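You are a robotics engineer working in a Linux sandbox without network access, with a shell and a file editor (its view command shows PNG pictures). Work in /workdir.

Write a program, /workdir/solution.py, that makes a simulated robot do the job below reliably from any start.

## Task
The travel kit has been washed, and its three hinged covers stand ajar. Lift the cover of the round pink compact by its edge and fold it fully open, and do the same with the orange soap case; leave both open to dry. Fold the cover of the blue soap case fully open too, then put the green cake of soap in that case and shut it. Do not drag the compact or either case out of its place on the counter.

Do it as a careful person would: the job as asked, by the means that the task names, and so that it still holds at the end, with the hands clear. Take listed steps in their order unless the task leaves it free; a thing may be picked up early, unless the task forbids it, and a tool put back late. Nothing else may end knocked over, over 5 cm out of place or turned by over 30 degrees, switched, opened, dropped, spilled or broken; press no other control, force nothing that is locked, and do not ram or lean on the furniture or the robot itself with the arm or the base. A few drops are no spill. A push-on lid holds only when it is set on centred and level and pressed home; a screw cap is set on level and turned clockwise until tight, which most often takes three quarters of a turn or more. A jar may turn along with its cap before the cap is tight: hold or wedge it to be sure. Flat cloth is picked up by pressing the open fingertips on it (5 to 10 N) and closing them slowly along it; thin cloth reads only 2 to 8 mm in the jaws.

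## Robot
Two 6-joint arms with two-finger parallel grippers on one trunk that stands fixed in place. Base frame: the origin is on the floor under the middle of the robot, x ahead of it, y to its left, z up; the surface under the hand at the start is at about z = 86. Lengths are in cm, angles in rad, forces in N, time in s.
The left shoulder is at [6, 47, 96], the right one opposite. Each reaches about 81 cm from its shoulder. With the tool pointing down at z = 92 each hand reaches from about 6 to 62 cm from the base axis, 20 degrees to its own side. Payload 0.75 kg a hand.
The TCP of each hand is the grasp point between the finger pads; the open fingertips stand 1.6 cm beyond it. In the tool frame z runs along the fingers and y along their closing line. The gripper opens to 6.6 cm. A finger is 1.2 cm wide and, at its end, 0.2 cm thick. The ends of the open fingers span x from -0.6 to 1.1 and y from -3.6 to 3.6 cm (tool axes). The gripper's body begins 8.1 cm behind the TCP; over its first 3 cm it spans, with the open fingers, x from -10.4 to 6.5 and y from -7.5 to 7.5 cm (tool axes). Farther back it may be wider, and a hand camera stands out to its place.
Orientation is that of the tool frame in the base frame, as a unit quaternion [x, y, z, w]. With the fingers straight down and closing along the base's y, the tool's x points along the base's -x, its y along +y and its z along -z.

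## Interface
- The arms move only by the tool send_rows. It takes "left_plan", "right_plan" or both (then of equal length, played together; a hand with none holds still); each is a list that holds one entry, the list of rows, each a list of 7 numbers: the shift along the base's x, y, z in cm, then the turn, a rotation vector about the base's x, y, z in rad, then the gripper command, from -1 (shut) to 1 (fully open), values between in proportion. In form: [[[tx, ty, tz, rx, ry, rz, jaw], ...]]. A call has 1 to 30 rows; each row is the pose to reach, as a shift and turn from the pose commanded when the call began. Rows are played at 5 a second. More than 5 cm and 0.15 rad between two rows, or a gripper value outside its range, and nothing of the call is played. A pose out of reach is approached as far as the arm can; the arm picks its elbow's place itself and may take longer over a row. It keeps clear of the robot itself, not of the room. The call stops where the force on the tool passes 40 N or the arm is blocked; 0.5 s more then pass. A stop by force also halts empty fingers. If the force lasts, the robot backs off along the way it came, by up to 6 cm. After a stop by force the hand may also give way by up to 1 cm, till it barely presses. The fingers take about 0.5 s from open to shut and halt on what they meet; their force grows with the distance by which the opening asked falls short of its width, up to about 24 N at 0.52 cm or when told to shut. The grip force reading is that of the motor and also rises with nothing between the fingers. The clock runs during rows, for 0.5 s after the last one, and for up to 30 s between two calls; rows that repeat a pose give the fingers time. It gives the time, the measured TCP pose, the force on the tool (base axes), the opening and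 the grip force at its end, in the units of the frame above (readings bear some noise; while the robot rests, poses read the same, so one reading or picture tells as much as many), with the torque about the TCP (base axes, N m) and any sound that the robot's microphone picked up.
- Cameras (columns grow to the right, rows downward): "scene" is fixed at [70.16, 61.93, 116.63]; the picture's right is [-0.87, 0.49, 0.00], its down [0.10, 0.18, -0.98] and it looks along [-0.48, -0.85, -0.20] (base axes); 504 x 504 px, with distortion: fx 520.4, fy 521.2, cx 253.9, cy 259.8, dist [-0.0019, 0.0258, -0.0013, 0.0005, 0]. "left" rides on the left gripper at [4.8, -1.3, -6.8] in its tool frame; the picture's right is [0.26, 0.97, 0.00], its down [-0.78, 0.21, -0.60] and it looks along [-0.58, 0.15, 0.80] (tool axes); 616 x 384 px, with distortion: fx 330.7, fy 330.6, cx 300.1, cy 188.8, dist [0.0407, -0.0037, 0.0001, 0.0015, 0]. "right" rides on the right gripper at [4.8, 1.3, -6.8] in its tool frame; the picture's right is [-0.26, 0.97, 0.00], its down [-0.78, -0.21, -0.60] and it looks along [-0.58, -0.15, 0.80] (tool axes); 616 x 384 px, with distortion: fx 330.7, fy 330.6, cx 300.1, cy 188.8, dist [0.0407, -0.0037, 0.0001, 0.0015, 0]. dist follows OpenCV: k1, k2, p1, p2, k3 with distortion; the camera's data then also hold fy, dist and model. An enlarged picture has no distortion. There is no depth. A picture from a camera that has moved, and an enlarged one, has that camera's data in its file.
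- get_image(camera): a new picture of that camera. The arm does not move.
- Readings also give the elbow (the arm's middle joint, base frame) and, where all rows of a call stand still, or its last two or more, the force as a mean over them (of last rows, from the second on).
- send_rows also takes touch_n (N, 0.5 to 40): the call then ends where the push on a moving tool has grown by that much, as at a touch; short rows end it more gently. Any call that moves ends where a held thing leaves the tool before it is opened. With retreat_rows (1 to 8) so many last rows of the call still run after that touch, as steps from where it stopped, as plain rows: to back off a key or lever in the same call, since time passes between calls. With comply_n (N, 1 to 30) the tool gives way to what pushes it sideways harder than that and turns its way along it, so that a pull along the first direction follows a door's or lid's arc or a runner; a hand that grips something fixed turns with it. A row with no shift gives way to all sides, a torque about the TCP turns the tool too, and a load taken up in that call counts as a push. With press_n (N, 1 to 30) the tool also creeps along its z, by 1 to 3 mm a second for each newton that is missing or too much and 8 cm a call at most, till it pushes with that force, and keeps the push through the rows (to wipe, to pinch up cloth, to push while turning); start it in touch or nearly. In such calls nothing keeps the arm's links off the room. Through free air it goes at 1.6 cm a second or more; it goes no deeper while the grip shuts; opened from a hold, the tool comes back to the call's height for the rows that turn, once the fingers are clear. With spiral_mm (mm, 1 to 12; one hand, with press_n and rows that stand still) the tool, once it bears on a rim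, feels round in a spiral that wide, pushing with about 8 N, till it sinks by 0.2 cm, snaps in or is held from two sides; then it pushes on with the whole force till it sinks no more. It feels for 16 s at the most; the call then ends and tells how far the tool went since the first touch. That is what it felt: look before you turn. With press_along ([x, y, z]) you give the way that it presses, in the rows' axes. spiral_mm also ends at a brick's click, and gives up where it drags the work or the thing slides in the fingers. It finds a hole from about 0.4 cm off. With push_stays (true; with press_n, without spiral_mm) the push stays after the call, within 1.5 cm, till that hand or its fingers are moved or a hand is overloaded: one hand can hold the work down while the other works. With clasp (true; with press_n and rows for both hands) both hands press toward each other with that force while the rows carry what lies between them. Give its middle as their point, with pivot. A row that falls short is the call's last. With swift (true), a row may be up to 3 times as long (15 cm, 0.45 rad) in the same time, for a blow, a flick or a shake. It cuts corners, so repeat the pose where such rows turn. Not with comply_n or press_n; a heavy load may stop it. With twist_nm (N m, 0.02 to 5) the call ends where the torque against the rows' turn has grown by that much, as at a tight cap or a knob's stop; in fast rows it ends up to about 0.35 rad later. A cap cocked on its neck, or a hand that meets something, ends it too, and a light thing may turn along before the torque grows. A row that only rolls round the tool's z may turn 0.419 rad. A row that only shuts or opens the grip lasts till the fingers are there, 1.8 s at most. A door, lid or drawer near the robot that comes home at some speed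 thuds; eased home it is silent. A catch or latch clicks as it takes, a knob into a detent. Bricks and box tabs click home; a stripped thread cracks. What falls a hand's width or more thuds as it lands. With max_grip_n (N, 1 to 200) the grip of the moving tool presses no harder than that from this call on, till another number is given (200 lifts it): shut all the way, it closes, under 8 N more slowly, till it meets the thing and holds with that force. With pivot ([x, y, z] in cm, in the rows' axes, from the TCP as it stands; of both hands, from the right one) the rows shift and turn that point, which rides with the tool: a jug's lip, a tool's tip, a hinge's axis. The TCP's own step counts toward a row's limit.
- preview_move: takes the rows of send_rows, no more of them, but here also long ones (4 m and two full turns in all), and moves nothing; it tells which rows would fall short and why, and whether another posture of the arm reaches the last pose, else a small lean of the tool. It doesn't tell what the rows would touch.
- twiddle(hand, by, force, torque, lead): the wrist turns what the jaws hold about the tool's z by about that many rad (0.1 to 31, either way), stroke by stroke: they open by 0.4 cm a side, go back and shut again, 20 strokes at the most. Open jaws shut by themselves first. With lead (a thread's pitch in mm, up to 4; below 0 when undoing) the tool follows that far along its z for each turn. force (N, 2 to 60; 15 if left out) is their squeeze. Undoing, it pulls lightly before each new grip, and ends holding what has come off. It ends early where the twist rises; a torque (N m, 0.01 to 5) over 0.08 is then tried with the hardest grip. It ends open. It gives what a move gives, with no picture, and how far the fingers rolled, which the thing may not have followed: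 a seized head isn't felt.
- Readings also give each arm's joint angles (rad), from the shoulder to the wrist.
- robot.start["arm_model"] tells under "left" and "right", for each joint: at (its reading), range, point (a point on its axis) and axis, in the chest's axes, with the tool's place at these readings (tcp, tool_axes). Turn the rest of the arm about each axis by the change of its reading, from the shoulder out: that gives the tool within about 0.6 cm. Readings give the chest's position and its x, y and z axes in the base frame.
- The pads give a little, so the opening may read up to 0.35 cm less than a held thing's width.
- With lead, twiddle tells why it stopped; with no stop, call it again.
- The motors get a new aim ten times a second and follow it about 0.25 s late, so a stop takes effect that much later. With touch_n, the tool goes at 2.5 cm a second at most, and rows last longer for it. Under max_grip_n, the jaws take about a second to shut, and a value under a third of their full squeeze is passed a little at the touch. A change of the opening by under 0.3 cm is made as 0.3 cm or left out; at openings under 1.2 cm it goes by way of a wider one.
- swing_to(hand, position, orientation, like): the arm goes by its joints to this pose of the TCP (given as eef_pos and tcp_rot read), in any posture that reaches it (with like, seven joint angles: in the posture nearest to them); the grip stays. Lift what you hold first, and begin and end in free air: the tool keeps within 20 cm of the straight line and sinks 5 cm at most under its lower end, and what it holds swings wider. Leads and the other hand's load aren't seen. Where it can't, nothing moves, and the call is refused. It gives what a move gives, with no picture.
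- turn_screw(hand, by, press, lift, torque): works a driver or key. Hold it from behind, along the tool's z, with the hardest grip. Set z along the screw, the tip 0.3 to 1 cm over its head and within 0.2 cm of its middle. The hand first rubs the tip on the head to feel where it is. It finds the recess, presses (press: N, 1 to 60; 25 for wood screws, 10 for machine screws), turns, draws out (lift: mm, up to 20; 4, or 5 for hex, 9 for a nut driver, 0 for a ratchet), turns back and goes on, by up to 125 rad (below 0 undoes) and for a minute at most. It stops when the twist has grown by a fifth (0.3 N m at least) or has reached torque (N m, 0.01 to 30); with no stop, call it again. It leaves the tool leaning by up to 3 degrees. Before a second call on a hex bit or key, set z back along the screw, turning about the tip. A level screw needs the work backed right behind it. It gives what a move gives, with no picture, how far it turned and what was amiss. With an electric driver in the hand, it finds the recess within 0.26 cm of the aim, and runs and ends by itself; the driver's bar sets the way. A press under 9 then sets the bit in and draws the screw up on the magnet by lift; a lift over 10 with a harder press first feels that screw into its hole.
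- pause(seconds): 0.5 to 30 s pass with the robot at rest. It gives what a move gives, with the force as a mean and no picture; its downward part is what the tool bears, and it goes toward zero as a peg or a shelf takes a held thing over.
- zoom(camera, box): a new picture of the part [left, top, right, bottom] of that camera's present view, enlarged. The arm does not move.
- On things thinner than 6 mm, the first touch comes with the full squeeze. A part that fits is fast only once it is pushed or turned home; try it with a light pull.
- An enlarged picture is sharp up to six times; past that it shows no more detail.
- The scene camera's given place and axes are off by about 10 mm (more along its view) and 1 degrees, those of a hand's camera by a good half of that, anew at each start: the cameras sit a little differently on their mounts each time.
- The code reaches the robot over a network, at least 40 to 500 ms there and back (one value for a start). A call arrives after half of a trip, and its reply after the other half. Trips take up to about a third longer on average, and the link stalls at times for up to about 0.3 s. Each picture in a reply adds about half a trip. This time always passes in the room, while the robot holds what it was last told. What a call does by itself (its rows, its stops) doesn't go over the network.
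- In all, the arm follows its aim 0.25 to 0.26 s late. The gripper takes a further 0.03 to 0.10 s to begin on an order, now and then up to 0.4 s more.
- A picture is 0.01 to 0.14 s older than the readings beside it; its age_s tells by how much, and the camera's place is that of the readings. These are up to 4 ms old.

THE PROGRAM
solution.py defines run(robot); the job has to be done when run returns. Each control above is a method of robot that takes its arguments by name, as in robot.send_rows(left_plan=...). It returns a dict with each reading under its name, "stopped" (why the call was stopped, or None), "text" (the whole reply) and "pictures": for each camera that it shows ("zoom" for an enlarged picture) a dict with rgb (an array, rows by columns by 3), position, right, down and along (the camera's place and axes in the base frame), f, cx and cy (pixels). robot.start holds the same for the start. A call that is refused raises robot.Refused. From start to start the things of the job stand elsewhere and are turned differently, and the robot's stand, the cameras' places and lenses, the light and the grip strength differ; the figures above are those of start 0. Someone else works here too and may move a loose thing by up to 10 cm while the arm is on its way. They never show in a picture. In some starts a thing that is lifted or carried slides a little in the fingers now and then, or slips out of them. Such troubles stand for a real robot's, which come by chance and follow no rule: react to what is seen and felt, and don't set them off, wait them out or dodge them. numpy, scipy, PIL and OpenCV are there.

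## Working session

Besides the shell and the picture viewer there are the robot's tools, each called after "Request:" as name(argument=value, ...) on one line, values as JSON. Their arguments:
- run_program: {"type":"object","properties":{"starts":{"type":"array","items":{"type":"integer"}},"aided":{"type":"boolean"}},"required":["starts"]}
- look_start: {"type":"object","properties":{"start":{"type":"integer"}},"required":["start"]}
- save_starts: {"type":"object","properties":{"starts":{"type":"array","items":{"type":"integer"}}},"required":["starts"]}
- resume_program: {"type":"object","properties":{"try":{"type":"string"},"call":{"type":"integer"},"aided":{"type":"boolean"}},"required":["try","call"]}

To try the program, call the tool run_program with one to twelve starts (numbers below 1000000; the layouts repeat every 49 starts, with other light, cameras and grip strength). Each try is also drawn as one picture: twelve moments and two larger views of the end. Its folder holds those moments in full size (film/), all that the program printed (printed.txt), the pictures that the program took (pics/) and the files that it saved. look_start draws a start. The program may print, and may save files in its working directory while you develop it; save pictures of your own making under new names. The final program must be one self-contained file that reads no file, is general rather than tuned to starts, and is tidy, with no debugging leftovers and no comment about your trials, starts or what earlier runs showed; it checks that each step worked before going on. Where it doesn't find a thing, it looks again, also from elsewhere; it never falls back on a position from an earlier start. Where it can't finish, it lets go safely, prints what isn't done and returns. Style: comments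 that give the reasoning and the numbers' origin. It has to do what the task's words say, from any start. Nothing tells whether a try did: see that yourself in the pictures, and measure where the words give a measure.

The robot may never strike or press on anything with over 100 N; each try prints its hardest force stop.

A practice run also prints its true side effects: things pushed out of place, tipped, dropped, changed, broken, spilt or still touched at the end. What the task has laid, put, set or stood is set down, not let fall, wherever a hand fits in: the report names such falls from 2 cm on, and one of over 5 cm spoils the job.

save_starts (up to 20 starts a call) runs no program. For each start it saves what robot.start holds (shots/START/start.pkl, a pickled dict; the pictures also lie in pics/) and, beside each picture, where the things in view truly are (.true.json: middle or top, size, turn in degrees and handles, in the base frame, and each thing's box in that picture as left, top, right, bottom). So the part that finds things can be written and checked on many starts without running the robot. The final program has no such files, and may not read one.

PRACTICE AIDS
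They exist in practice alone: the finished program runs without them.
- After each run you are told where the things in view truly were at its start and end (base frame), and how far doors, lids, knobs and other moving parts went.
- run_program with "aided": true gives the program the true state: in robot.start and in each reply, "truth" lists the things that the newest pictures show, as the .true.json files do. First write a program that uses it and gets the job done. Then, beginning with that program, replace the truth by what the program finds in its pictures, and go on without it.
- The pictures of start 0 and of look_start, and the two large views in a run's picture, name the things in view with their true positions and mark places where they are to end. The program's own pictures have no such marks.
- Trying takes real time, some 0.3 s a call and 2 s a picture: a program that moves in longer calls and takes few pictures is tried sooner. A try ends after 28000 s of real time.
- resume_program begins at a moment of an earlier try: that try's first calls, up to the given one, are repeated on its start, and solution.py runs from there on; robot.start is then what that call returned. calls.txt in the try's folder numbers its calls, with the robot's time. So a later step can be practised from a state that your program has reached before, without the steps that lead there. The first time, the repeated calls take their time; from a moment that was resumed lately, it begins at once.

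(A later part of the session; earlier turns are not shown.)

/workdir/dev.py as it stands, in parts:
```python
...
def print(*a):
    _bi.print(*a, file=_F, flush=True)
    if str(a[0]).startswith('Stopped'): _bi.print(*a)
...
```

```bash
cd /workdir; cat dev.py devrun.py hist.py tcontact.py sm.py; ls runs | tail -30; ls runs/032_start106 runs/032_start106/pics | head -80
```

```text
# ======== development hooks
import pickle as _pk, time as _time
import builtins as _bi
_F = open('dev.log', 'w')
def print(*a):
    _bi.print(*a, file=_F, flush=True)
    if str(a[0]).startswith('Stopped'): _bi.print(*a)
np.set_printoptions(precision=2, suppress=True, linewidth=200)
_CUR = []; _LOG = []; _ALL = []; _VIEWS = []; _T = {}; _N = [0]; _VERB = [False]; _JOB = []
def _truth_of(th):
    if th.pose is None or not _T.get('t'): return None
    nb = {Case: 'soap case', Compact: 'powder compact', Soap: 'cake of soap'}[th.shape]
    nl = {Case: 'soap case lid', Compact: 'compact lid', Soap: None}[th.shape]
    bs = [t for t in _T['t'] if t['name'] == nb]
    if not bs: return None
    b = min(bs, key=lambda t: np.hypot(*(np.array(t['centre'][:2]) - th.pose[:2])))
    ls = [t for t in _T['t'] if t['name'] == nl]
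    a = min(ls, key=lambda t: np.linalg.norm(np.array(t['pivot']) - b['centre']))['now'] if ls else 0
    return [*b['centre'], b['yaw'], b['tilt'], a]
def _merge(new):
    old = _T.get('t') or []
    key = lambda t: np.array(t.get('pivot', t['centre'])[:2])
    keep = []
    for o in old:
        same = [n for n in new if n['name'] == o['name']]
        if not same or (o['name'].startswith('soap case') and len(same) < 2 and np.linalg.norm(key(same[0]) - key(o)) > 10.5): keep.append(o)
    _T['t'] = list(new) + keep
class _Robot:
    def __init__(s, r): s.r = r; s.start = r.start; s.Refused = r.Refused; _T['t'] = r.start.get('truth')
    def __getattr__(s, n):
        def call(**k):
            r = getattr(s.r, n)(**k); _N[0] += 1
            if r.get('truth'): _merge(r['truth'])
            _ALL.append((_N[0], n, r.get('time_s'), r.get('truth')))
            if n == 'get_image': _T['pic'] = r['pictures'][k['camera']]
            if r.get('stopped'): print('  #%d STOP' % _N[0], r['stopped'])
            snd = [l for l in r['text'].split('\n') if 'sound' in l.lower() or 'heard' in l.lower()]
            if snd: snd.append(r.get('heard'))
            if snd: print('  #%d' % _N[0], snd)
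            return r
        return call
_follow = Arm.follow
def _f(s, path, *a, **k):
    try: _follow(s, path, *a, **k)
    finally:
        _LOG.append((_N[0], s.side, s.aim.copy(), s.command.copy(), s.q.copy(), s.forwards.copy(), k.get('touching', False), s.extra_lag.copy(), s.reply[s.side + '_wrist_force'], s.reply[s.side + '_moment']))
        if _VERB[0] or _CUR:
            e = forward(s.side, s.q)[0] - forward(s.side, s.aim)[0]
            print('#%d e%s' % (_N[0], np.round(e * 10).astype(int)), 'gap %.1f/%.1f' % (s.gap, s.opening), 'F%s' % np.round(s.reply[s.side + '_wrist_force']).astype(int), 'g%.0f' % s.reply[s.side + '_gripper_force'], *[' '.join('%g' % v for v in _truth_of(t) or []) + ' |' for t in _VERB[0] or _CUR])
Arm.follow = _f
_look = Arm.look
def _l(s):
    v = _look(s); v.n = _N[0]; _VIEWS.append(dict(n=_N[0], side=s.side, gap=v.gap, pic={**_T['pic'], 'rgb': None}, truth=_T['t'], state=s.world.state.copy(), poses=[t.pose for t in s.world.things])); v.rgb = _T['pic']['rgb']; v.k = len(_VIEWS) - 1
    return v
Arm.look = _l
_track = World.track
def _t(s, view, th, *a, **k):
    before = th.pose.copy(); f = _track(s, view, th, *a, **k)
    if view.k >= 8:
        print(' #%d %s %d' % (view.n, 'entry' if k else 'view', view.k), th.name[4:], 'q %.2f seen %.2f' % (f.quality, f.seen) if f else 'LOST', 'est', np.r_[th.pose[:2], th.pose[2:] / DEG - [90, 0]], 'chg', f.change[:3] if f else '', 'true', _truth_of(th))
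        im = np.ascontiguousarray(view.rgb[..., ::-1]); o, h = th.frame()
        for u in view.pixels(view.outline([x @ h.T + o for x in th.solids(th.pose[3])])[0]):
            if abs(u).max() < 2000: cv2.circle(im, tuple(np.round(u).astype(int)), 1, (0, 255, 255), -1)
        cv2.imwrite('ov%02d_%s.jpg' % (view.k, th.name.split()[1]), im)
    return f
World.track = _t
def _save():
    _pk.dump((_LOG, _VIEWS), open('log.pkl', 'wb')); _pk.dump(_ALL, open('all.pkl', 'wb'))
def _overlay(view, solids, tag):
    im = np.ascontiguousarray(view.rgb[..., ::-1])
    for u in view.pixels(view.outline(solids)[0]):
        if abs(u).max() < 2000: cv2.circle(im, tuple(np.round(u).astype(int)), 1, (0, 255, 255), -1)
    cv2.imwrite('ov%02d_%s.jpg' % (view.k, tag), im)
_SNAP = {}
def _snap():
    J = _JOB[0]; W = J.world
    _SNAP[_N[0]] = _pk.dumps((W.state, W.spread, [t.pose for t in W.things], [{k: v for k, v in a.__dict__.items() if k not in ('robot', 'world', 'reply')} for a in J.arms], None if J.working is None else J.working.side, _T['t']))
    _pk.dump(_SNAP, open('snap.pkl', 'wb'))
_measure = Job.measure
def _m(s, *a, **k):
    r = _measure(s, *a, **k); _snap(); return r
Job.measure = _m
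def _restore(robot):
    import base64
    r = _Robot(robot); st, sp, poses, arms, w, _T['t'] = _pk.loads(base64.b64decode(_STATE)); _N[0] = _CALL
    class R: start = {s + '_joint angles': [0] * 7 for s in SIDES} | {s + '_finger_gap': 0 for s in SIDES}
    J = Job(R); J.robot = r; _JOB.append(J); J.world.state, J.world.spread = st, sp; _VIEWS.extend([None] * 50)
    for t, p in zip(J.world.things, poses): t.pose = p
    for a, d in zip(J.arms, arms):
        a.__dict__.update(d); a.robot = r
        if a.side == w: J.working = a
    return J
def _inhand(J, arm, view, fit, origin, heading, tool):
    print(' #%d in hand %d q %.2f seen %.2f' % (view.n, view.k, fit.quality, fit.seen), fit.change[:3] @ tool, fit.change[3:6] @ tool / DEG); _overlay(view, fit.solids, 'hand')
_mc = Job.move_cover
def _mc2(s, th, g):
    _CUR[:] = [th]; _mc(s, th, g); _CUR[:] = []
Job.move_cover = _mc2
_ps = Job.move_soap
def _ps2(s, *a, **k): _CUR[:] = [s.world.soap, s.world.blue]; return _ps(s, *a, **k)
Job.move_soap = _ps2
_lo = Job.leave_open
def _lo2(s): _CUR[:] = []; _lo(s)
Job.leave_open = _lo2
_run = run; _init = Job.__init__
def _i(s, r): _init(s, r); _JOB.append(s)
Job.__init__ = _i
def run(robot):
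    try: _run(_Robot(robot))
    finally: _save()
"""hist.py RUNDIR : every change of the true poses, by call"""
import pickle,sys,glob,numpy as np
d=glob.glob('runs/'+sys.argv[1])[0];A=pickle.load(open(d+'/all.pkl','rb'));last={}
lo,hi=(int(sys.argv[2]),int(sys.argv[3])) if len(sys.argv)>3 else (0,9999)
want=sys.argv[4] if len(sys.argv)>4 else ''
for n,f,t,T in A:
    for o in T or []:
        nm=o['name']
        if not any(k in nm for k in('soap','compact')): continue
        p=np.array(o.get('pivot',o['centre']));ks=[k for k in last if k[0]==nm]
        k=min(ks,key=lambda k:np.linalg.norm(last[k][0]-p),default=None)
        if k is None or (nm.startswith('soap case') and len(ks)<2 and np.linalg.norm(last[k][0]-p)>6): k=(nm,len(ks));last[k]=(p,o);continue
        p0,o0=last[k]
        if np.linalg.norm(p-p0)>0.45 or abs(o.get('now',0)-o0.get('now',0))>2 or abs((o.get('yaw',0)-o0.get('yaw',0)+180)%360-180)>3:
            if lo<=n<=hi and want in nm: print(n,f,t,k,o0['centre'],o0.get('now',o0.get('yaw')),'>',o['centre'],o.get('now',o.get('yaw')))
            last[k]=(p,o)
"""tcontact.py RUNDIR from to thing : modelled contacts along a stroke, using the true motion of the thing"""
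import pickle,sys,glob,re
exec(''.join(open(f).read() for f in sorted(glob.glob('src/*.py'))))
np.set_printoptions(precision=2,suppress=True,linewidth=200)
d=glob.glob('runs/'+sys.argv[1]+'*')[0];a,b=int(sys.argv[2]),int(sys.argv[3]);k=int(sys.argv[4])
LOG,V=pickle.load(open(d+'/log.pkl','rb'));txt=open(d+'/dev.log').read().split('\n')
W=World();th=W.things[k]
# state after the entry picture = that stored with the next view; else parse
ent=[l for l in txt if 'entry' in l and a<=int(l.split()[0][1:])<=b][-1];n0=int(ent.split()[0][1:])
nx=[v for v in V if v and v['n']>n0];v=nx[0] if nx else [v for v in V if v][-1]
W.state=v['state'].copy()
est=np.array([float(x) for x in re.search(r'est \[(.*?)\]',ent)[1].split()]);tr0=np.array(eval(ent.split('true')[1]))
backs=np.r_[np.arange(0,6,0.05)];FIN=finger_points(backs,21);B=np.tile(backs,42);S=np.repeat(np.linspace(0,1,21),2*len(backs))
for l in txt:
    if not l.startswith('#') or ' e[' not in l: continue
    n=int(l.split()[0][1:])
    if not n0<n<=b: continue
    e=[x for x in LOG if x[0]==n][0];gap=float(re.search(r'gap ([\d.-]+)',l)[1]);t=np.array([float(x) for x in re.sub(r'.* g\d+ ?','',l).split('|')[0].split()])
    pose=np.r_[est[:2]+t[:2]-tr0[:2],(est[2]+90+t[3]-tr0[3])*DEG,t[5]*DEG];o,h=th.frame(pose);p,R=W.tool_pose(e[1],e[4])
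    F=[(f@R.T+p-o)@h for f in both_fingers(FIN,gap)];F.sort(key=lambda f:f[:,2].mean())
    dl=th.shape.base_distance(F[0]);du=from_cover(th.shape,F[1],pose[3]);i,j=dl.argmin(),du.argmin()
    print(n,'gap',gap,'a',t[5],'yaw',t[3]-tr0[3],'ez',re.search(r'e\[(.*?)\]',l)[1].split()[2],'| low %.2f'%dl[i],F[0][i],'b%.2f s%.1f'%(B[i],S[i]),'| up %.2f'%du[j],(F[1][j]-th.shape.hinge)@about_y(pose[3]),'b%.2f s%.1f'%(B[j],S[j]))
"""sm.py RUNPREFIX [starts] [-b]: one line per stroke (-b: only blue/soap/odd ones)"""
import sys,re,glob,numpy as np
a=[x for x in sys.argv[1:] if x[0]!='-']
for d in sorted(glob.glob('runs/%s_start*'%a[0]),key=lambda d:int(d.split('start')[1])):
    if a[1:] and d.split('start')[1] not in a[1:]: continue
    B=('\n'+open(d+'/dev.log').read()).split('\nplan ')[1:];out=[]
    for b in B:
        L=b.split('\n');mv=[l for l in L if l.startswith('#')]
        T=[[[float(x) for x in p.split()] for p in re.sub(r'.* g\d+ ?','',l).split('|')[:-1]] for l in mv];T=[t for t in T if t and all(t)]
        h=re.sub(r'[\[\]]|\.(?=[\s\]])','',L[0]).replace('case ','').replace('pink ','').split();soap=h[0]=='soap'
        s='#%s %s %s %s'%(mv[0].split()[0][1:] if mv else '',h[0][:4],h[1][0],' '.join(h[3:] if soap else h[2:6] if len(h)<12 else h[2:7]))
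        odd=False
        if T:
            t0,t1=np.array(T[0][-1]),np.array(T[-1][-1]);dd=np.hypot(*(t1-t0)[:2]);dy=(t1[3]-t0[3]+180)%360-180
            s+=' a%.0f>%.0f d%.1f y%.0f'%(t0[5],t1[5],dd,dy);tl=max(t[-1][4] for t in T)
            if tl>3: s+=' TILT%d'%tl
            odd=dd>0.8 or abs(dy)>6 or tl>3 or (abs(t1[5]-t0[5])<10 and not soap)
            if soap: s+=' soap@%s'%(np.array(T[-1][0])[:5]-np.r_[t1[:2],0,t1[3],0]).round(1).tolist()
            elif len(h)<12:
                ez=[int(re.search(r'e\[(.*?)\]',l)[1].split()[2]) for l in mv if ' g' in l and 'gap 6.6' not in l]
                if len(ez)>5: s+=' ez%d'%np.median(ez[3:-2])
        lost=len(re.findall(r'view \d+ .* LOST',b));el=len(re.findall(r'entry \d+ .* LOST',b))
        s+=' LOST%d'%lost*(lost>0)+' el%d'%el*(el>0)+' STOP%d'%b.count('STOP')*('STOP' in b)+' thud'*('thud' in b)
        for l in L:
            if l.startswith(('carry','soap in','Stopped','blocked')): s+=' <%s>'%l[:70]
        if odd or lost or 'STOP' in s or '<b' in s or '<c' in s or '<S' in s or '-b' not in sys.argv: out.append(s)
    print(d[5:],len(B),'plans');print('\n'.join('   '+s for s in out)) if out else 0
030_start11
030_start17
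030_start2
030_start20
030_start29
030_start33
030_start43
030_start48
031_start62
031_start63
031_start64
031_start65
031_start67
031_start68
031_start77
031_start78
031_start87
031_start89
031_start91
031_start96
032_start106
032_start118
032_start119
032_start126
032_start127
032_start130
032_start131
032_start140
032_start145
032_start146
runs/032_start106:
all.pkl
calls.txt
dev.log
film
film.png
log.pkl
ov08_pink.jpg
ov09_pink.jpg
ov10_pink.jpg
ov11_orange.jpg
ov12_orange.jpg
ov13_orange.jpg
ov14_orange.jpg
ov15_orange.jpg
ov16_orange.jpg
ov17_orange.jpg
ov18_orange.jpg
ov19_orange.jpg
ov20_blue.jpg
ov21_blue.jpg
ov22_blue.jpg
ov23_blue.jpg
ov24_blue.jpg
ov25_blue.jpg
ov26_blue.jpg
ov27_soap.jpg
ov28_soap.jpg
ov29_soap.jpg
ov30_soap.jpg
ov31_soap.jpg
ov32_soap.jpg
ov33_blue.jpg
ov34_soap.jpg
ov35_soap.jpg
ov36_hand.jpg
ov37_blue.jpg
ov38_blue.jpg
ov39_blue.jpg
ov40_blue.jpg
ov41_blue.jpg
ov42_blue.jpg
ov43_blue.jpg
ov44_pink.jpg
ov45_pink.jpg
ov46_pink.jpg
pics
printed.txt
snap.pkl
solution.py

runs/032_start106/pics:
000_left.json
000_left.png
000_right.json
000_right.png
000_scene.json
000_scene.png
009_left.json
009_left.png
012_left.json
012_left.png
014_left.json
014_left.png
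017_left.json
017_left.png
021_right.json
021_right.png
023_right.json
023_right.png
026_right.json
026_right.png
028_right.json
028_right.png
032_right.json
032_right.png
036_right.json
036_right.png
055_right.json
055_right.png
```

```bash
cd /workdir; tail -42 runs/032_start106/dev.log | cut -c1-220; echo; cat runs/032_start106/printed.txt | tail -20
```

```text
 #157 entry 35 soap q 0.89 seen 0.71 est [27.28  6.63 -0.5   0.  ] chg [-0.12  0.06 -0.07] true [27.7, 6.5, 87.3, -180.0, 0, 0]
#158 e[0 0 1] gap 6.6/6.6 F[ 0 -2  6] g0 27.7 6.5 87.3 -180 0 0 | 53 9.4 87.6 24 0 130 |
#159 e[-1  0  0] gap 6.6/6.6 F[-1 -2  5] g0 27.7 6.5 87.3 -180 0 0 | 53 9.4 87.6 24 0 130 |
#161 e[ 0  0 -1] gap 5.1/0.0 F[  0  -1 -11] g13 27.7 6.6 91.5 -180 1 0 | 53 9.4 87.6 24 0 130 |
#163 e[-1  1 -3] gap 5.0/0.0 F[ 21 -22   0] g16 53.1 9.1 91.5 -156 8 0 | 53 9.4 87.6 24 0 130 |
 #164 in hand 36 q 0.77 seen 0.64 [ 0.07 -0.    0.1 ] [ 0.94 -0.25 -0.53]
#165 e[ 0  0 -2] gap 5.0/0.0 F[ 3 -3  5] g16 53.2 9.2 89.7 -156 8 0 | 53 9.4 87.6 24 0 130 |
#166 e[ 0  0 -2] gap 5.0/0.0 F[ 2 -2  5] g15 53.3 9.1 88.8 -156 8 0 | 53 9.4 87.6 24 0 130 |
#169 e[0 0 0] gap 5.1/5.1 F[ 2 -2 -8] g0 53.2 9 87.7 -155 0 0 | 53 9.4 87.6 24 0 130 |
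#172 e[ 0 -2  4] gap 6.6/6.6 F[ 5 -4 -5] g0 53.2 9 87.7 -155 0 0 | 53 9.4 87.6 24 0 130 |
#173 e[0 0 0] gap 6.6/6.6 F[ 16 -21   1] g0 53.2 9 87.7 -155 0 0 | 53 9.4 87.6 24 0 130 |
 #174 view 37 blue case q 0.84 seen 0.89 est [ 52.56   9.55  24.1  130.02] chg [0.   0.   0.03] true [53.0, 9.4, 87.6, 24.0, 0, 130.0]
soap in case 0.45 0.000
plan blue case left [162.    57.   200.     6.6    0.     1.     1.19   0.04   3.44   0.05   0.07]
#176 e[2 2 0] gap 6.6/6.6 F[1 0 5] g0 53 9.4 87.6 24 0 130 |
 #177 view 38 blue case q 0.72 seen 1.00 est [ 52.63   9.6   24.25 129.94] chg [-0.04  0.23 -0.31] true [53.0, 9.4, 87.6, 24.0, 0, 130.0]
#178 e[ 0  2 -2] gap 6.6/6.6 F[-14   3   0] g0 53 9.4 87.6 24 0 130 |
 #179 entry 39 blue case q 0.76 seen 0.87 est [ 52.69   9.64  24.19 130.03] chg [ 0.03  0.04 -0.09] true [53.0, 9.4, 87.6, 24.0, 0, 130.0]
#180 e[ 1  1 -1] gap 6.6/6.6 F[-13   6   2] g0 53 9.4 87.6 24 0 130 |
#182 e[-1  2 -1] gap 6.6/6.6 F[-15   8   1] g0 53 9.4 87.6 24 0 58 |
#183 e[ 0  1 -2] gap 6.6/6.6 F[18 -9 -3] g0 53 9.4 87.6 24 0 57.9 |
#184 e[-1  1 -2] gap 6.6/6.6 F[10 -4 -4] g0 53 9.4 87.6 24 0 57.9 |
#185 e[-2  0 -3] gap 6.6/6.6 F[17 -5 -4] g0 53 9.4 87.6 24 0 57.9 |
 #186 view 40 blue case q 0.77 seen 0.98 est [52.82  9.54 24.38 59.47] chg [-0.02 -0.01 -0.14] true [53.0, 9.4, 87.6, 24.0, 0, 57.9]
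plan blue case left [168.    51.   160.     0.     0.     0.87   1.17   0.04   2.8    0.02   0.45]
#187 e[ 0  1 -1] gap 6.6/6.6 F[-18  11  -6] g0 53 9.4 87.6 24 0 57.9 |
 #188 view 41 blue case q 0.70 seen 0.96 est [52.82  9.59 24.34 59.33] chg [-0.02  0.07 -0.14] true [53.0, 9.4, 87.6, 24.0, 0, 57.9]
#190 e[ 1  0 -1] gap 0.0/0.0 F[19 -8 -1] g26 53 9.4 87.6 24 0 57.9 |
 #191 entry 42 blue case q 0.58 seen 0.45 est [52.78  9.68 25.01 58.14] chg [-0.06  0.1   0.03] true [53.0, 9.4, 87.6, 24.0, 0, 57.9]
#192 e[ 0  1 -1] gap 0.0/0.0 F[-14   7   2] g26 53 9.4 87.6 24 0 57.9 |
#194 e[0 0 3] gap 0.0/0.0 F[-12   8   5] g26 53 9.4 87.6 24 0 2.7 |
  #195 ['heard: click', 'click']
#195 e[ 2 -1 13] gap 0.0/0.0 F[ 2  0 11] g26 53 9.4 87.6 24 0 0.1 |
#196 e[-1  0 -2] gap 0.0/0.0 F[ 2  0 -8] g26 53 9.4 87.6 24 0 -0 |
#197 e[ 1  1 -2] gap 0.0/0.0 F[17 -9 -5] g26 53 9.4 87.6 24 0 -0 |
#198 e[-1  0  0] gap 0.0/0.0 F[ 2  0 -8] g26 53 9.4 87.6 24 0 -0 |
 #200 view 43 blue case q 0.75 seen 1.00 est [52.76  9.66 24.51  0.8 ] chg [-0.    0.    0.02] true [53.0, 9.4, 87.6, 24.0, 0, -0.0]
 #202 view 44 pink compact LOST est [ 44.55 -15.57 -18.2   -5.47] chg  true [45.0, -15.6, 86.5, -85.0, 0, 125.0]
 #204 view 45 pink compact LOST est [ 44.55 -15.57 -18.2   -5.47] chg  true [45.0, -15.6, 86.5, -85.0, 0, 125.0]
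 #206 view 46 pink compact q 0.79 seen 1.00 est [ 44.77 -15.61 -15.95  -5.47] chg [ 0.22 -0.05  0.  ] true [45.0, -15.6, 86.5, -85.0, 0, 125.0]
Stopped: no hand can get at the cover of the pink compact. Not done: checking the open covers.
#208 e[-1 -1 -1] gap 6.6/6.6 F[10  1  6] g0 45 -15.6 86.5 -85 0 125 |

Stopped: no hand can get at the cover of the pink compact. Not done: checking the open covers.
```

View /workdir/runs/032_start106/film.png

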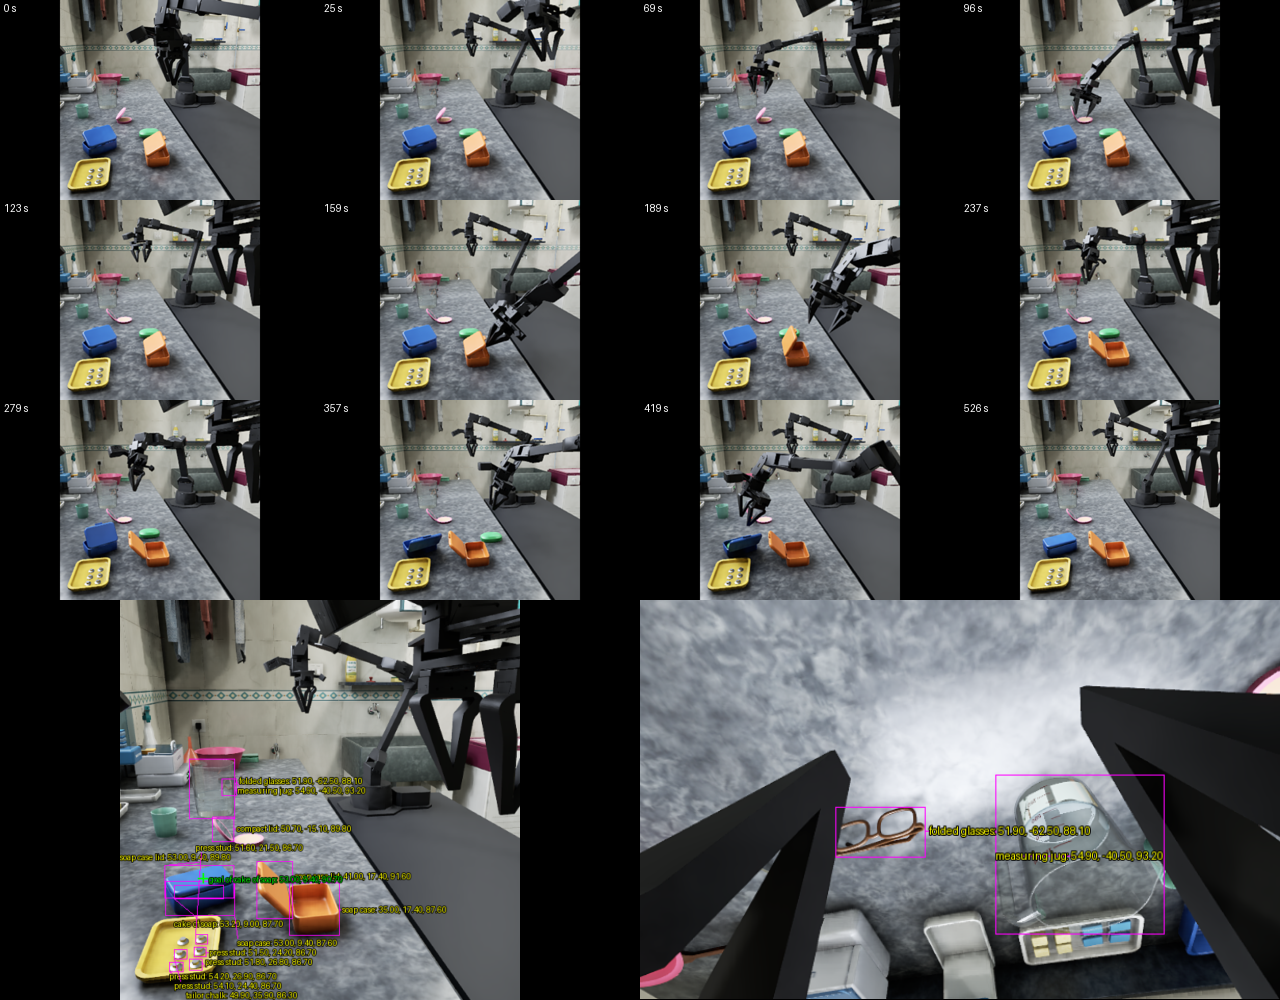

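```bash
cd /workdir; python3 - <<'E'
import cv2,numpy as np
d='runs/032_start106/'
ims=[cv2.imread(d+f) for f in ('ov44_pink.jpg','ov45_pink.jpg','ov46_pink.jpg','ov10_pink.jpg')]
cv2.imwrite('v/a.png',np.vstack([np.hstack(ims[:2]),np.hstack(ims[2:])]))
E
cat tfind2.py | head -40
```

```text
import pickle,numpy as np
out=pickle.load(open('/tmp/find0.pkl','rb'))+pickle.load(open('/tmp/find30.pkl','rb'))
print('mount ok',np.mean([o[3] for o in out]),'time',np.mean([o[6] for o in out]))
for k in('compact','orange','blue','soap'):
    R=[];F=[];A=[];miss=[];wrong=[]
    for s,side,kk,ok,vis,rec,t in out:
        if kk!=k: continue
        right=[r[0] for r in rec if r[2]<5 and abs(r[3])<15 and abs(r[4])<15];amb=[r[0] for r in rec if r[2]<5 and not(abs(r[3])<15 and abs(r[4])<15)];far=[r[0] for r in rec if r[2]>=5]
        if far:F.append((round(max(far),2),s,side))
        if vis>0.85:
            R.append(max(right,default=0));A.append(max(amb,default=0))
            if R[-1]<0.55: miss.append((s,side,round(R[-1],2)))
        if amb and max(amb)>max(right+[0.5]): wrong.append((s,side,round(vis,2),round(max(right,default=0),2),np.round([r for r in rec if r[0]==max(amb)][0],2).tolist()))
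    print(k,len(R),'right q',np.percentile(R,[0,10,50,90]).round(2),'amb',np.percentile(A,[50,90,100]).round(2),'far',sorted(F)[::-1][:5]);print('  miss',miss);print('  wrong',wrong)
```

View /workdir/v/a.png

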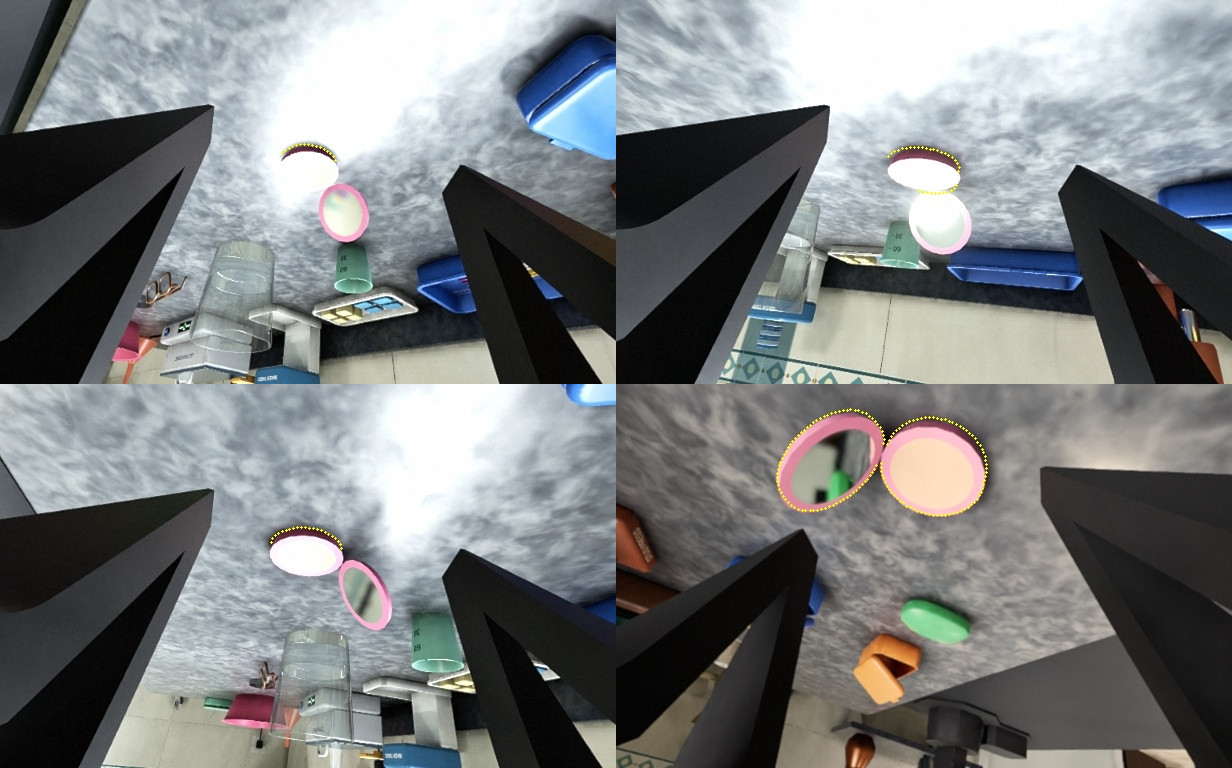

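```bash
cd /workdir; grep -n "^plan" runs/032_start130/dev.log; sed -n '/^plan blue/,$p' runs/032_start130/dev.log | cut -c1-170 | head -40; python3 tcontact.py 032_start130 85 110 2
```

```text
1:plan pink compact right [ 0.   -1.   -1.   62.    1.52  0.27  6.11  0.04  0.22]
18:plan orange case left [ 0.   -1.    1.    6.    2.09  0.07  6.09  0.03  0.27]
37:plan orange case left [ 3.   -1.    1.    6.    1.89  0.14  4.55  0.02  0.06]
54:plan blue case left [ 2.   -1.    1.   74.    2.12  0.43  0.91  0.02  3.1 ]
plan blue case left [ 2.   -1.    1.   74.    2.12  0.43  0.91  0.02  3.1 ]
#87 e[ 1 -1  1] gap 6.6/6.6 F[-6  6 -1] g0 37.6 12.8 87.6 174 0 29.8 |
 #88 view 17 blue case q 0.86 seen 0.97 est [ 37.69  12.59 173.69  29.81] chg [-0.05  0.03  0.04] true [37.6, 12.8, 87.6, 174.0, 0, 29.8]
#90 e[ 2 -1  2] gap 0.0/0.0 F[-3  6  4] g18 37.6 12.8 87.6 174 0 29.8 |
 #91 entry 18 blue case q 0.84 seen 0.69 est [ 37.68  12.62 173.71  29.95] chg [-0.01  0.04  0.  ] true [37.6, 12.8, 87.6, 174.0, 0, 29.8]
#92 e[0 1 0] gap 0.0/0.0 F[-8  8  3] g18 37.6 12.8 87.6 174 0 29.8 |
#93 e[-1  2  0] gap 0.0/0.0 F[-7  8  4] g18 37.6 12.8 87.6 174 0 29.8 |
#94 e[ 2 -3 10] gap 0.0/0.0 F[ 3 -2 14] g18 37.6 12.8 87.6 174 0 29.8 |
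#95 e[2 0 7] gap 0.0/0.0 F[ 0 -4 -2] g18 37.6 13 87.8 174 3 29.8 |
sunk 0.01
#97 e[ 2 -2  7] gap 3.2/3.3 F[-2 -1 -2] g0 37.1 12.1 88.6 164 12 64.2 |
#98 e[ 2 -2  7] gap 3.6/3.7 F[-2 -1  0] g0 37 12 88.6 163 12 68.8 |
#99 e[ 1 -1  7] gap 4.0/4.1 F[-2  1 -2] g0 36.9 11.9 88.7 162 13 74 |
#100 e[ 0  1 -1] gap 3.6/3.6 F[ 0  1 -7] g0 37.2 11.8 88.8 163 13 74.8 |
#102 e[ 1  0 -3] gap 0.0/0.0 F[  7 -11  -7] g18 34.8 13.4 90.3 166 28 75.4 |
#103 e[-1  1 -1] gap 0.0/0.0 F[ 0 -3 -9] g19 35.4 17.8 93.4 179 23 75.4 |
#107 e[ 1 -1 -3] gap 6.6/6.6 F[ -9  12 -13] g0 35.3 24.3 87.6 -79 0 130 |
#109 e[-1  1 -2] gap 6.6/6.6 F[ 2 -2  6] g0 26.6 9.9 101.9 -49 65 75.6 |
#111 e[0 1 1] gap 6.6/6.6 F[ 13 -13   8] g0 29.3 20.5 102.4 -106 65 75.6 |
#113 e[-1  1  0] gap 6.6/6.6 F[11 -1  6] g0 35.3 24.3 87.6 -79 0 130 |
#115 e[-1  0 -1] gap 6.6/6.6 F[ -5 -12  -3] g0 35.3 24.3 87.6 -79 0 130 |
#117 e[-1 -2 -1] gap 6.6/6.6 F[-11 -12  -5] g0 35.3 24.3 87.6 -79 0 130 |
#119 e[ 1 -2 -3] gap 6.6/6.6 F[0 4 7] g0 35.3 24.3 87.6 -79 0 130 |
#122 e[ 1  2 -2] gap 6.6/6.6 F[12  1  7] g0 35.3 24.3 87.6 -79 0 130 |
#123 e[-2  3  0] gap 6.6/6.6 F[ -8   7 -13] g0 35.3 24.3 87.6 -79 0 130 |
#125 e[-2  0  0] gap 6.6/6.6 F[-10  10 -12] g0 29.5 17.1 110.1 -75 65 75.8 |
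#127 e[-1  3 -1] gap 6.6/6.6 F[  3 -10   6] g0 35.3 24.3 87.6 -79 0 130 |
#129 e[ 0  0 -1] gap 6.6/6.6 F[ 3 -7  5] g0 35.3 24.3 87.6 -79 0 130 |
#131 e[ 1  1 -1] gap 6.6/6.6 F[-1  0  3] g0 35.3 24.3 87.6 -79 0 130 |
#132 e[-2  0 -1] gap 6.6/6.6 F[ -8  -7 -10] g0 35.3 24.3 87.6 -79 0 130 |
#134 e[ 3 -1 -1] gap 6.6/6.6 F[ -9 -12 -14] g0 35.3 24.3 87.6 -79 0 130 |
#136 e[ 1 -1 -1] gap 6.6/6.6 F[ 6 14 10] g0 35.3 24.3 87.6 -79 0 130 |
#138 e[ 0  1 -1] gap 6.6/6.6 F[ 6 10  9] g0 35.3 24.3 87.6 -79 0 130 |
Stopped: the blue case is nowhere to be seen. Not done: opening the blue case, putting the soap in, shutting the blue case, checking the open covers.
#140 e[0 2 1] gap 6.6/6.6 F[10  1 11] g0 35.3 24.3 87.6 -79 0 130 |
92 gap 0.0 a 29.8 yaw 0.0 ez 0 | low 0.92 [-2.89 -4.79  4.11] b0.00 s0.0 | up 0.99 [-6.29 -5.67 -0.6 ] b1.70 s0.1
93 gap 0.0 a 29.8 yaw 0.0 ez 0 | low 0.11 [-3.11 -3.53  3.31] b0.00 s0.6 | up 0.45 [-6.12 -5.29 -0.24] b2.90 s0.2
94 gap 0.0 a 29.8 yaw 0.0 ez 10 | low 0.02 [-2.62 -4.72  3.22] b0.90 s0.0 | up 0.40 [-6.09 -5.23 -0.25] b3.00 s0.2
95 gap 0.0 a 29.8 yaw 0.0 ez 7 | low -0.01 [-2.65 -4.76  3.19] b0.90 s0.0 | up 0.42 [-6.08 -5.27 -0.24] b3.05 s0.2
97 gap 3.2 a 64.2 yaw -10.0 ez 7 | low -0.07 [-2.59 -4.86  3.12] b0.85 s0.0 | up 0.66 [-5.49 -5.38 -0.54] b3.05 s0.0
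98 gap 3.6 a 68.8 yaw -11.0 ez 7 | low -0.08 [-2.65 -4.78  3.1 ] b0.80 s0.0 | up 0.68 [-5.65 -5.41 -0.54] b3.25 s0.0
99 gap 4.0 a 74.0 yaw -12.0 ez 7 | low -0.09 [-2.7  -4.79  3.03] b0.75 s0.0 | up 0.78 [-5.61 -5.42 -0.66] b3.30 s0.0
100 gap 3.6 a 74.8 yaw -11.0 ez -1 | low 0.13 [-2.71 -4.87  3.33] b0.80 s0.0 | up 1.15 [-5.68 -5.6  -0.98] b3.30 s0.0
102 gap 0.0 a 75.4 yaw -8.0 ez -3 | low 3.20 [-1.8  -5.08  6.4 ] b1.00 s0.0 | up 2.76 [-5.98 -6.25 -2.44] b2.70 s0.0
103 gap 0.0 a 75.4 yaw 5.0 ez -1 | low 6.98 [-1.85 -3.43 10.18] b0.00 s0.0 | up 3.37 [-8.58 -3.67 -2.87] b0.55 s0.0
107 gap 6.6 a 130.0 yaw -253.0 ez -3 | low 25.63 [-12.43  -5.84  27.11] b0.00 s0.0 | up 23.55 [-11.76  -2.23 -23.06] b0.00 s0.0
109 gap 6.6 a 75.6 yaw -223.0 ez -2 | low 17.56 [-0.13 -0.46 20.76] b0.00 s0.0 | up 10.97 [-16.39   3.01   6.56] b0.00 s0.0
```

View /workdir/runs/032_start130/film.png

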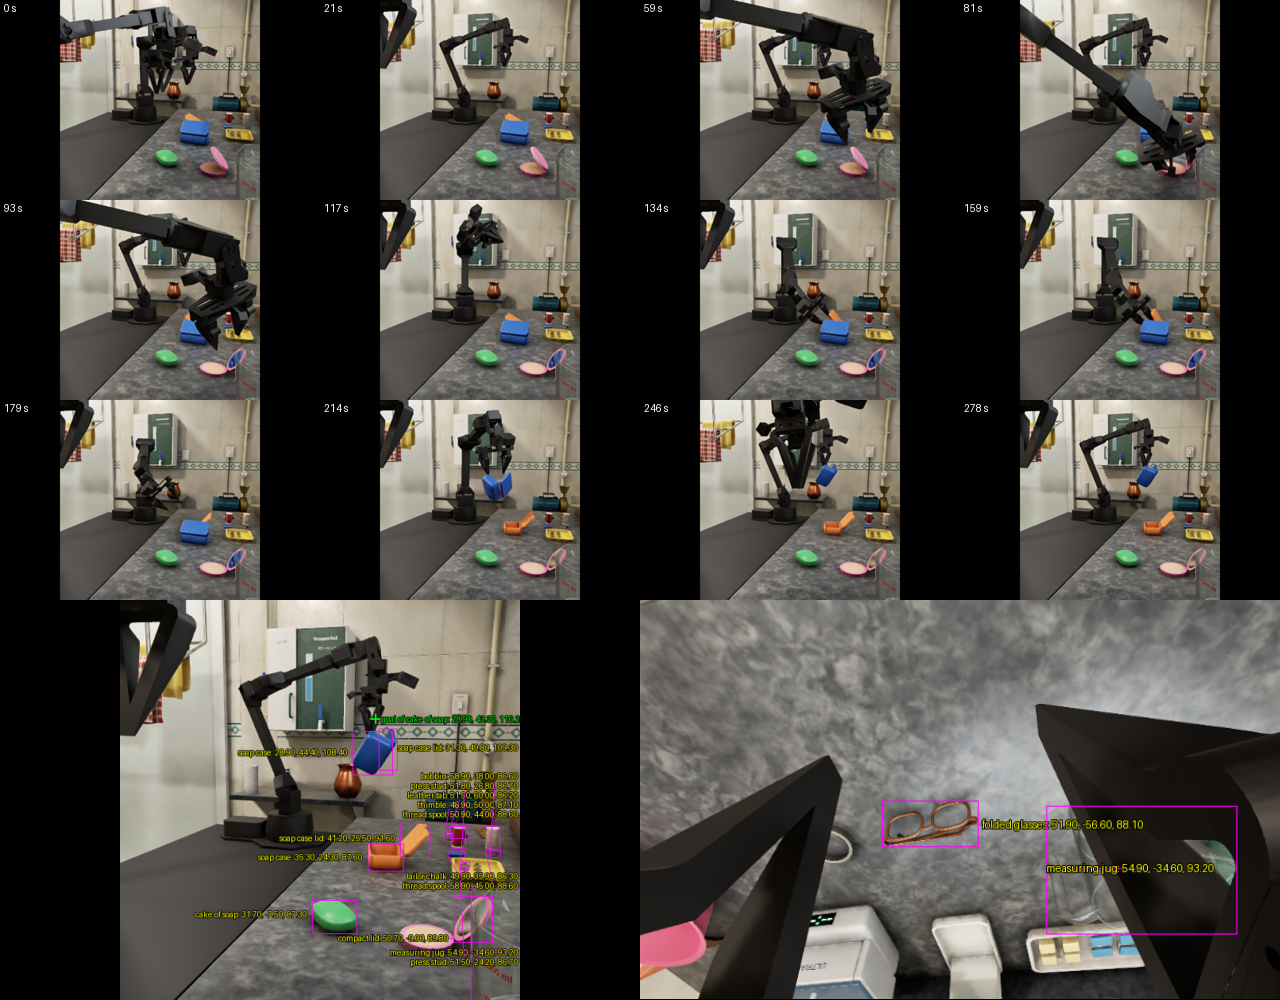

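```bash
cd /workdir; ls runs/032_start130/pics/*left.png | tail -12; python3 - <<'E'
import cv2,numpy as np,glob
f=sorted(glob.glob('runs/032_start130/pics/*left.png'))
print(f[-12:])
i=[k for k,x in enumerate(f) if int(x.split('/')[-1][:3])>=110][0]
ims=[cv2.imread(x) for x in f[i-1:i+3]]
cv2.imwrite('v/a.png',np.vstack([np.hstack(ims[:2]),np.hstack(ims[2:])]))
E
ls runs/032_start130/film
```

```text
runs/032_start130/pics/089_left.png
runs/032_start130/pics/106_left.png
runs/032_start130/pics/108_left.png
runs/032_start130/pics/111_left.png
runs/032_start130/pics/127_left.png
runs/032_start130/pics/131_left.png
runs/032_start130/pics/133_left.png
runs/032_start130/pics/135_left.png
runs/032_start130/pics/149_left.png
runs/032_start130/pics/151_left.png
runs/032_start130/pics/153_left.png
runs/032_start130/pics/155_left.png
['runs/032_start130/pics/089_left.png', 'runs/032_start130/pics/106_left.png', 'runs/032_start130/pics/108_left.png', 'runs/032_start130/pics/111_left.png', 'runs/032_start130/pics/127_left.png', 'runs/032_start130/pics/131_left.png', 'runs/032_start130/pics/133_left.png', 'runs/032_start130/pics/135_left.png', 'runs/032_start130/pics/149_left.png', 'runs/032_start130/pics/151_left.png', 'runs/032_start130/pics/153_left.png', 'runs/032_start130/pics/155_left.png']
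00_0s.png
01_21s.png
02_59s.png
03_81s.png
04_93s.png
05_117s.png
06_134s.png
07_159s.png
08_179s.png
09_214s.png
10_246s.png
11_278s.png
```

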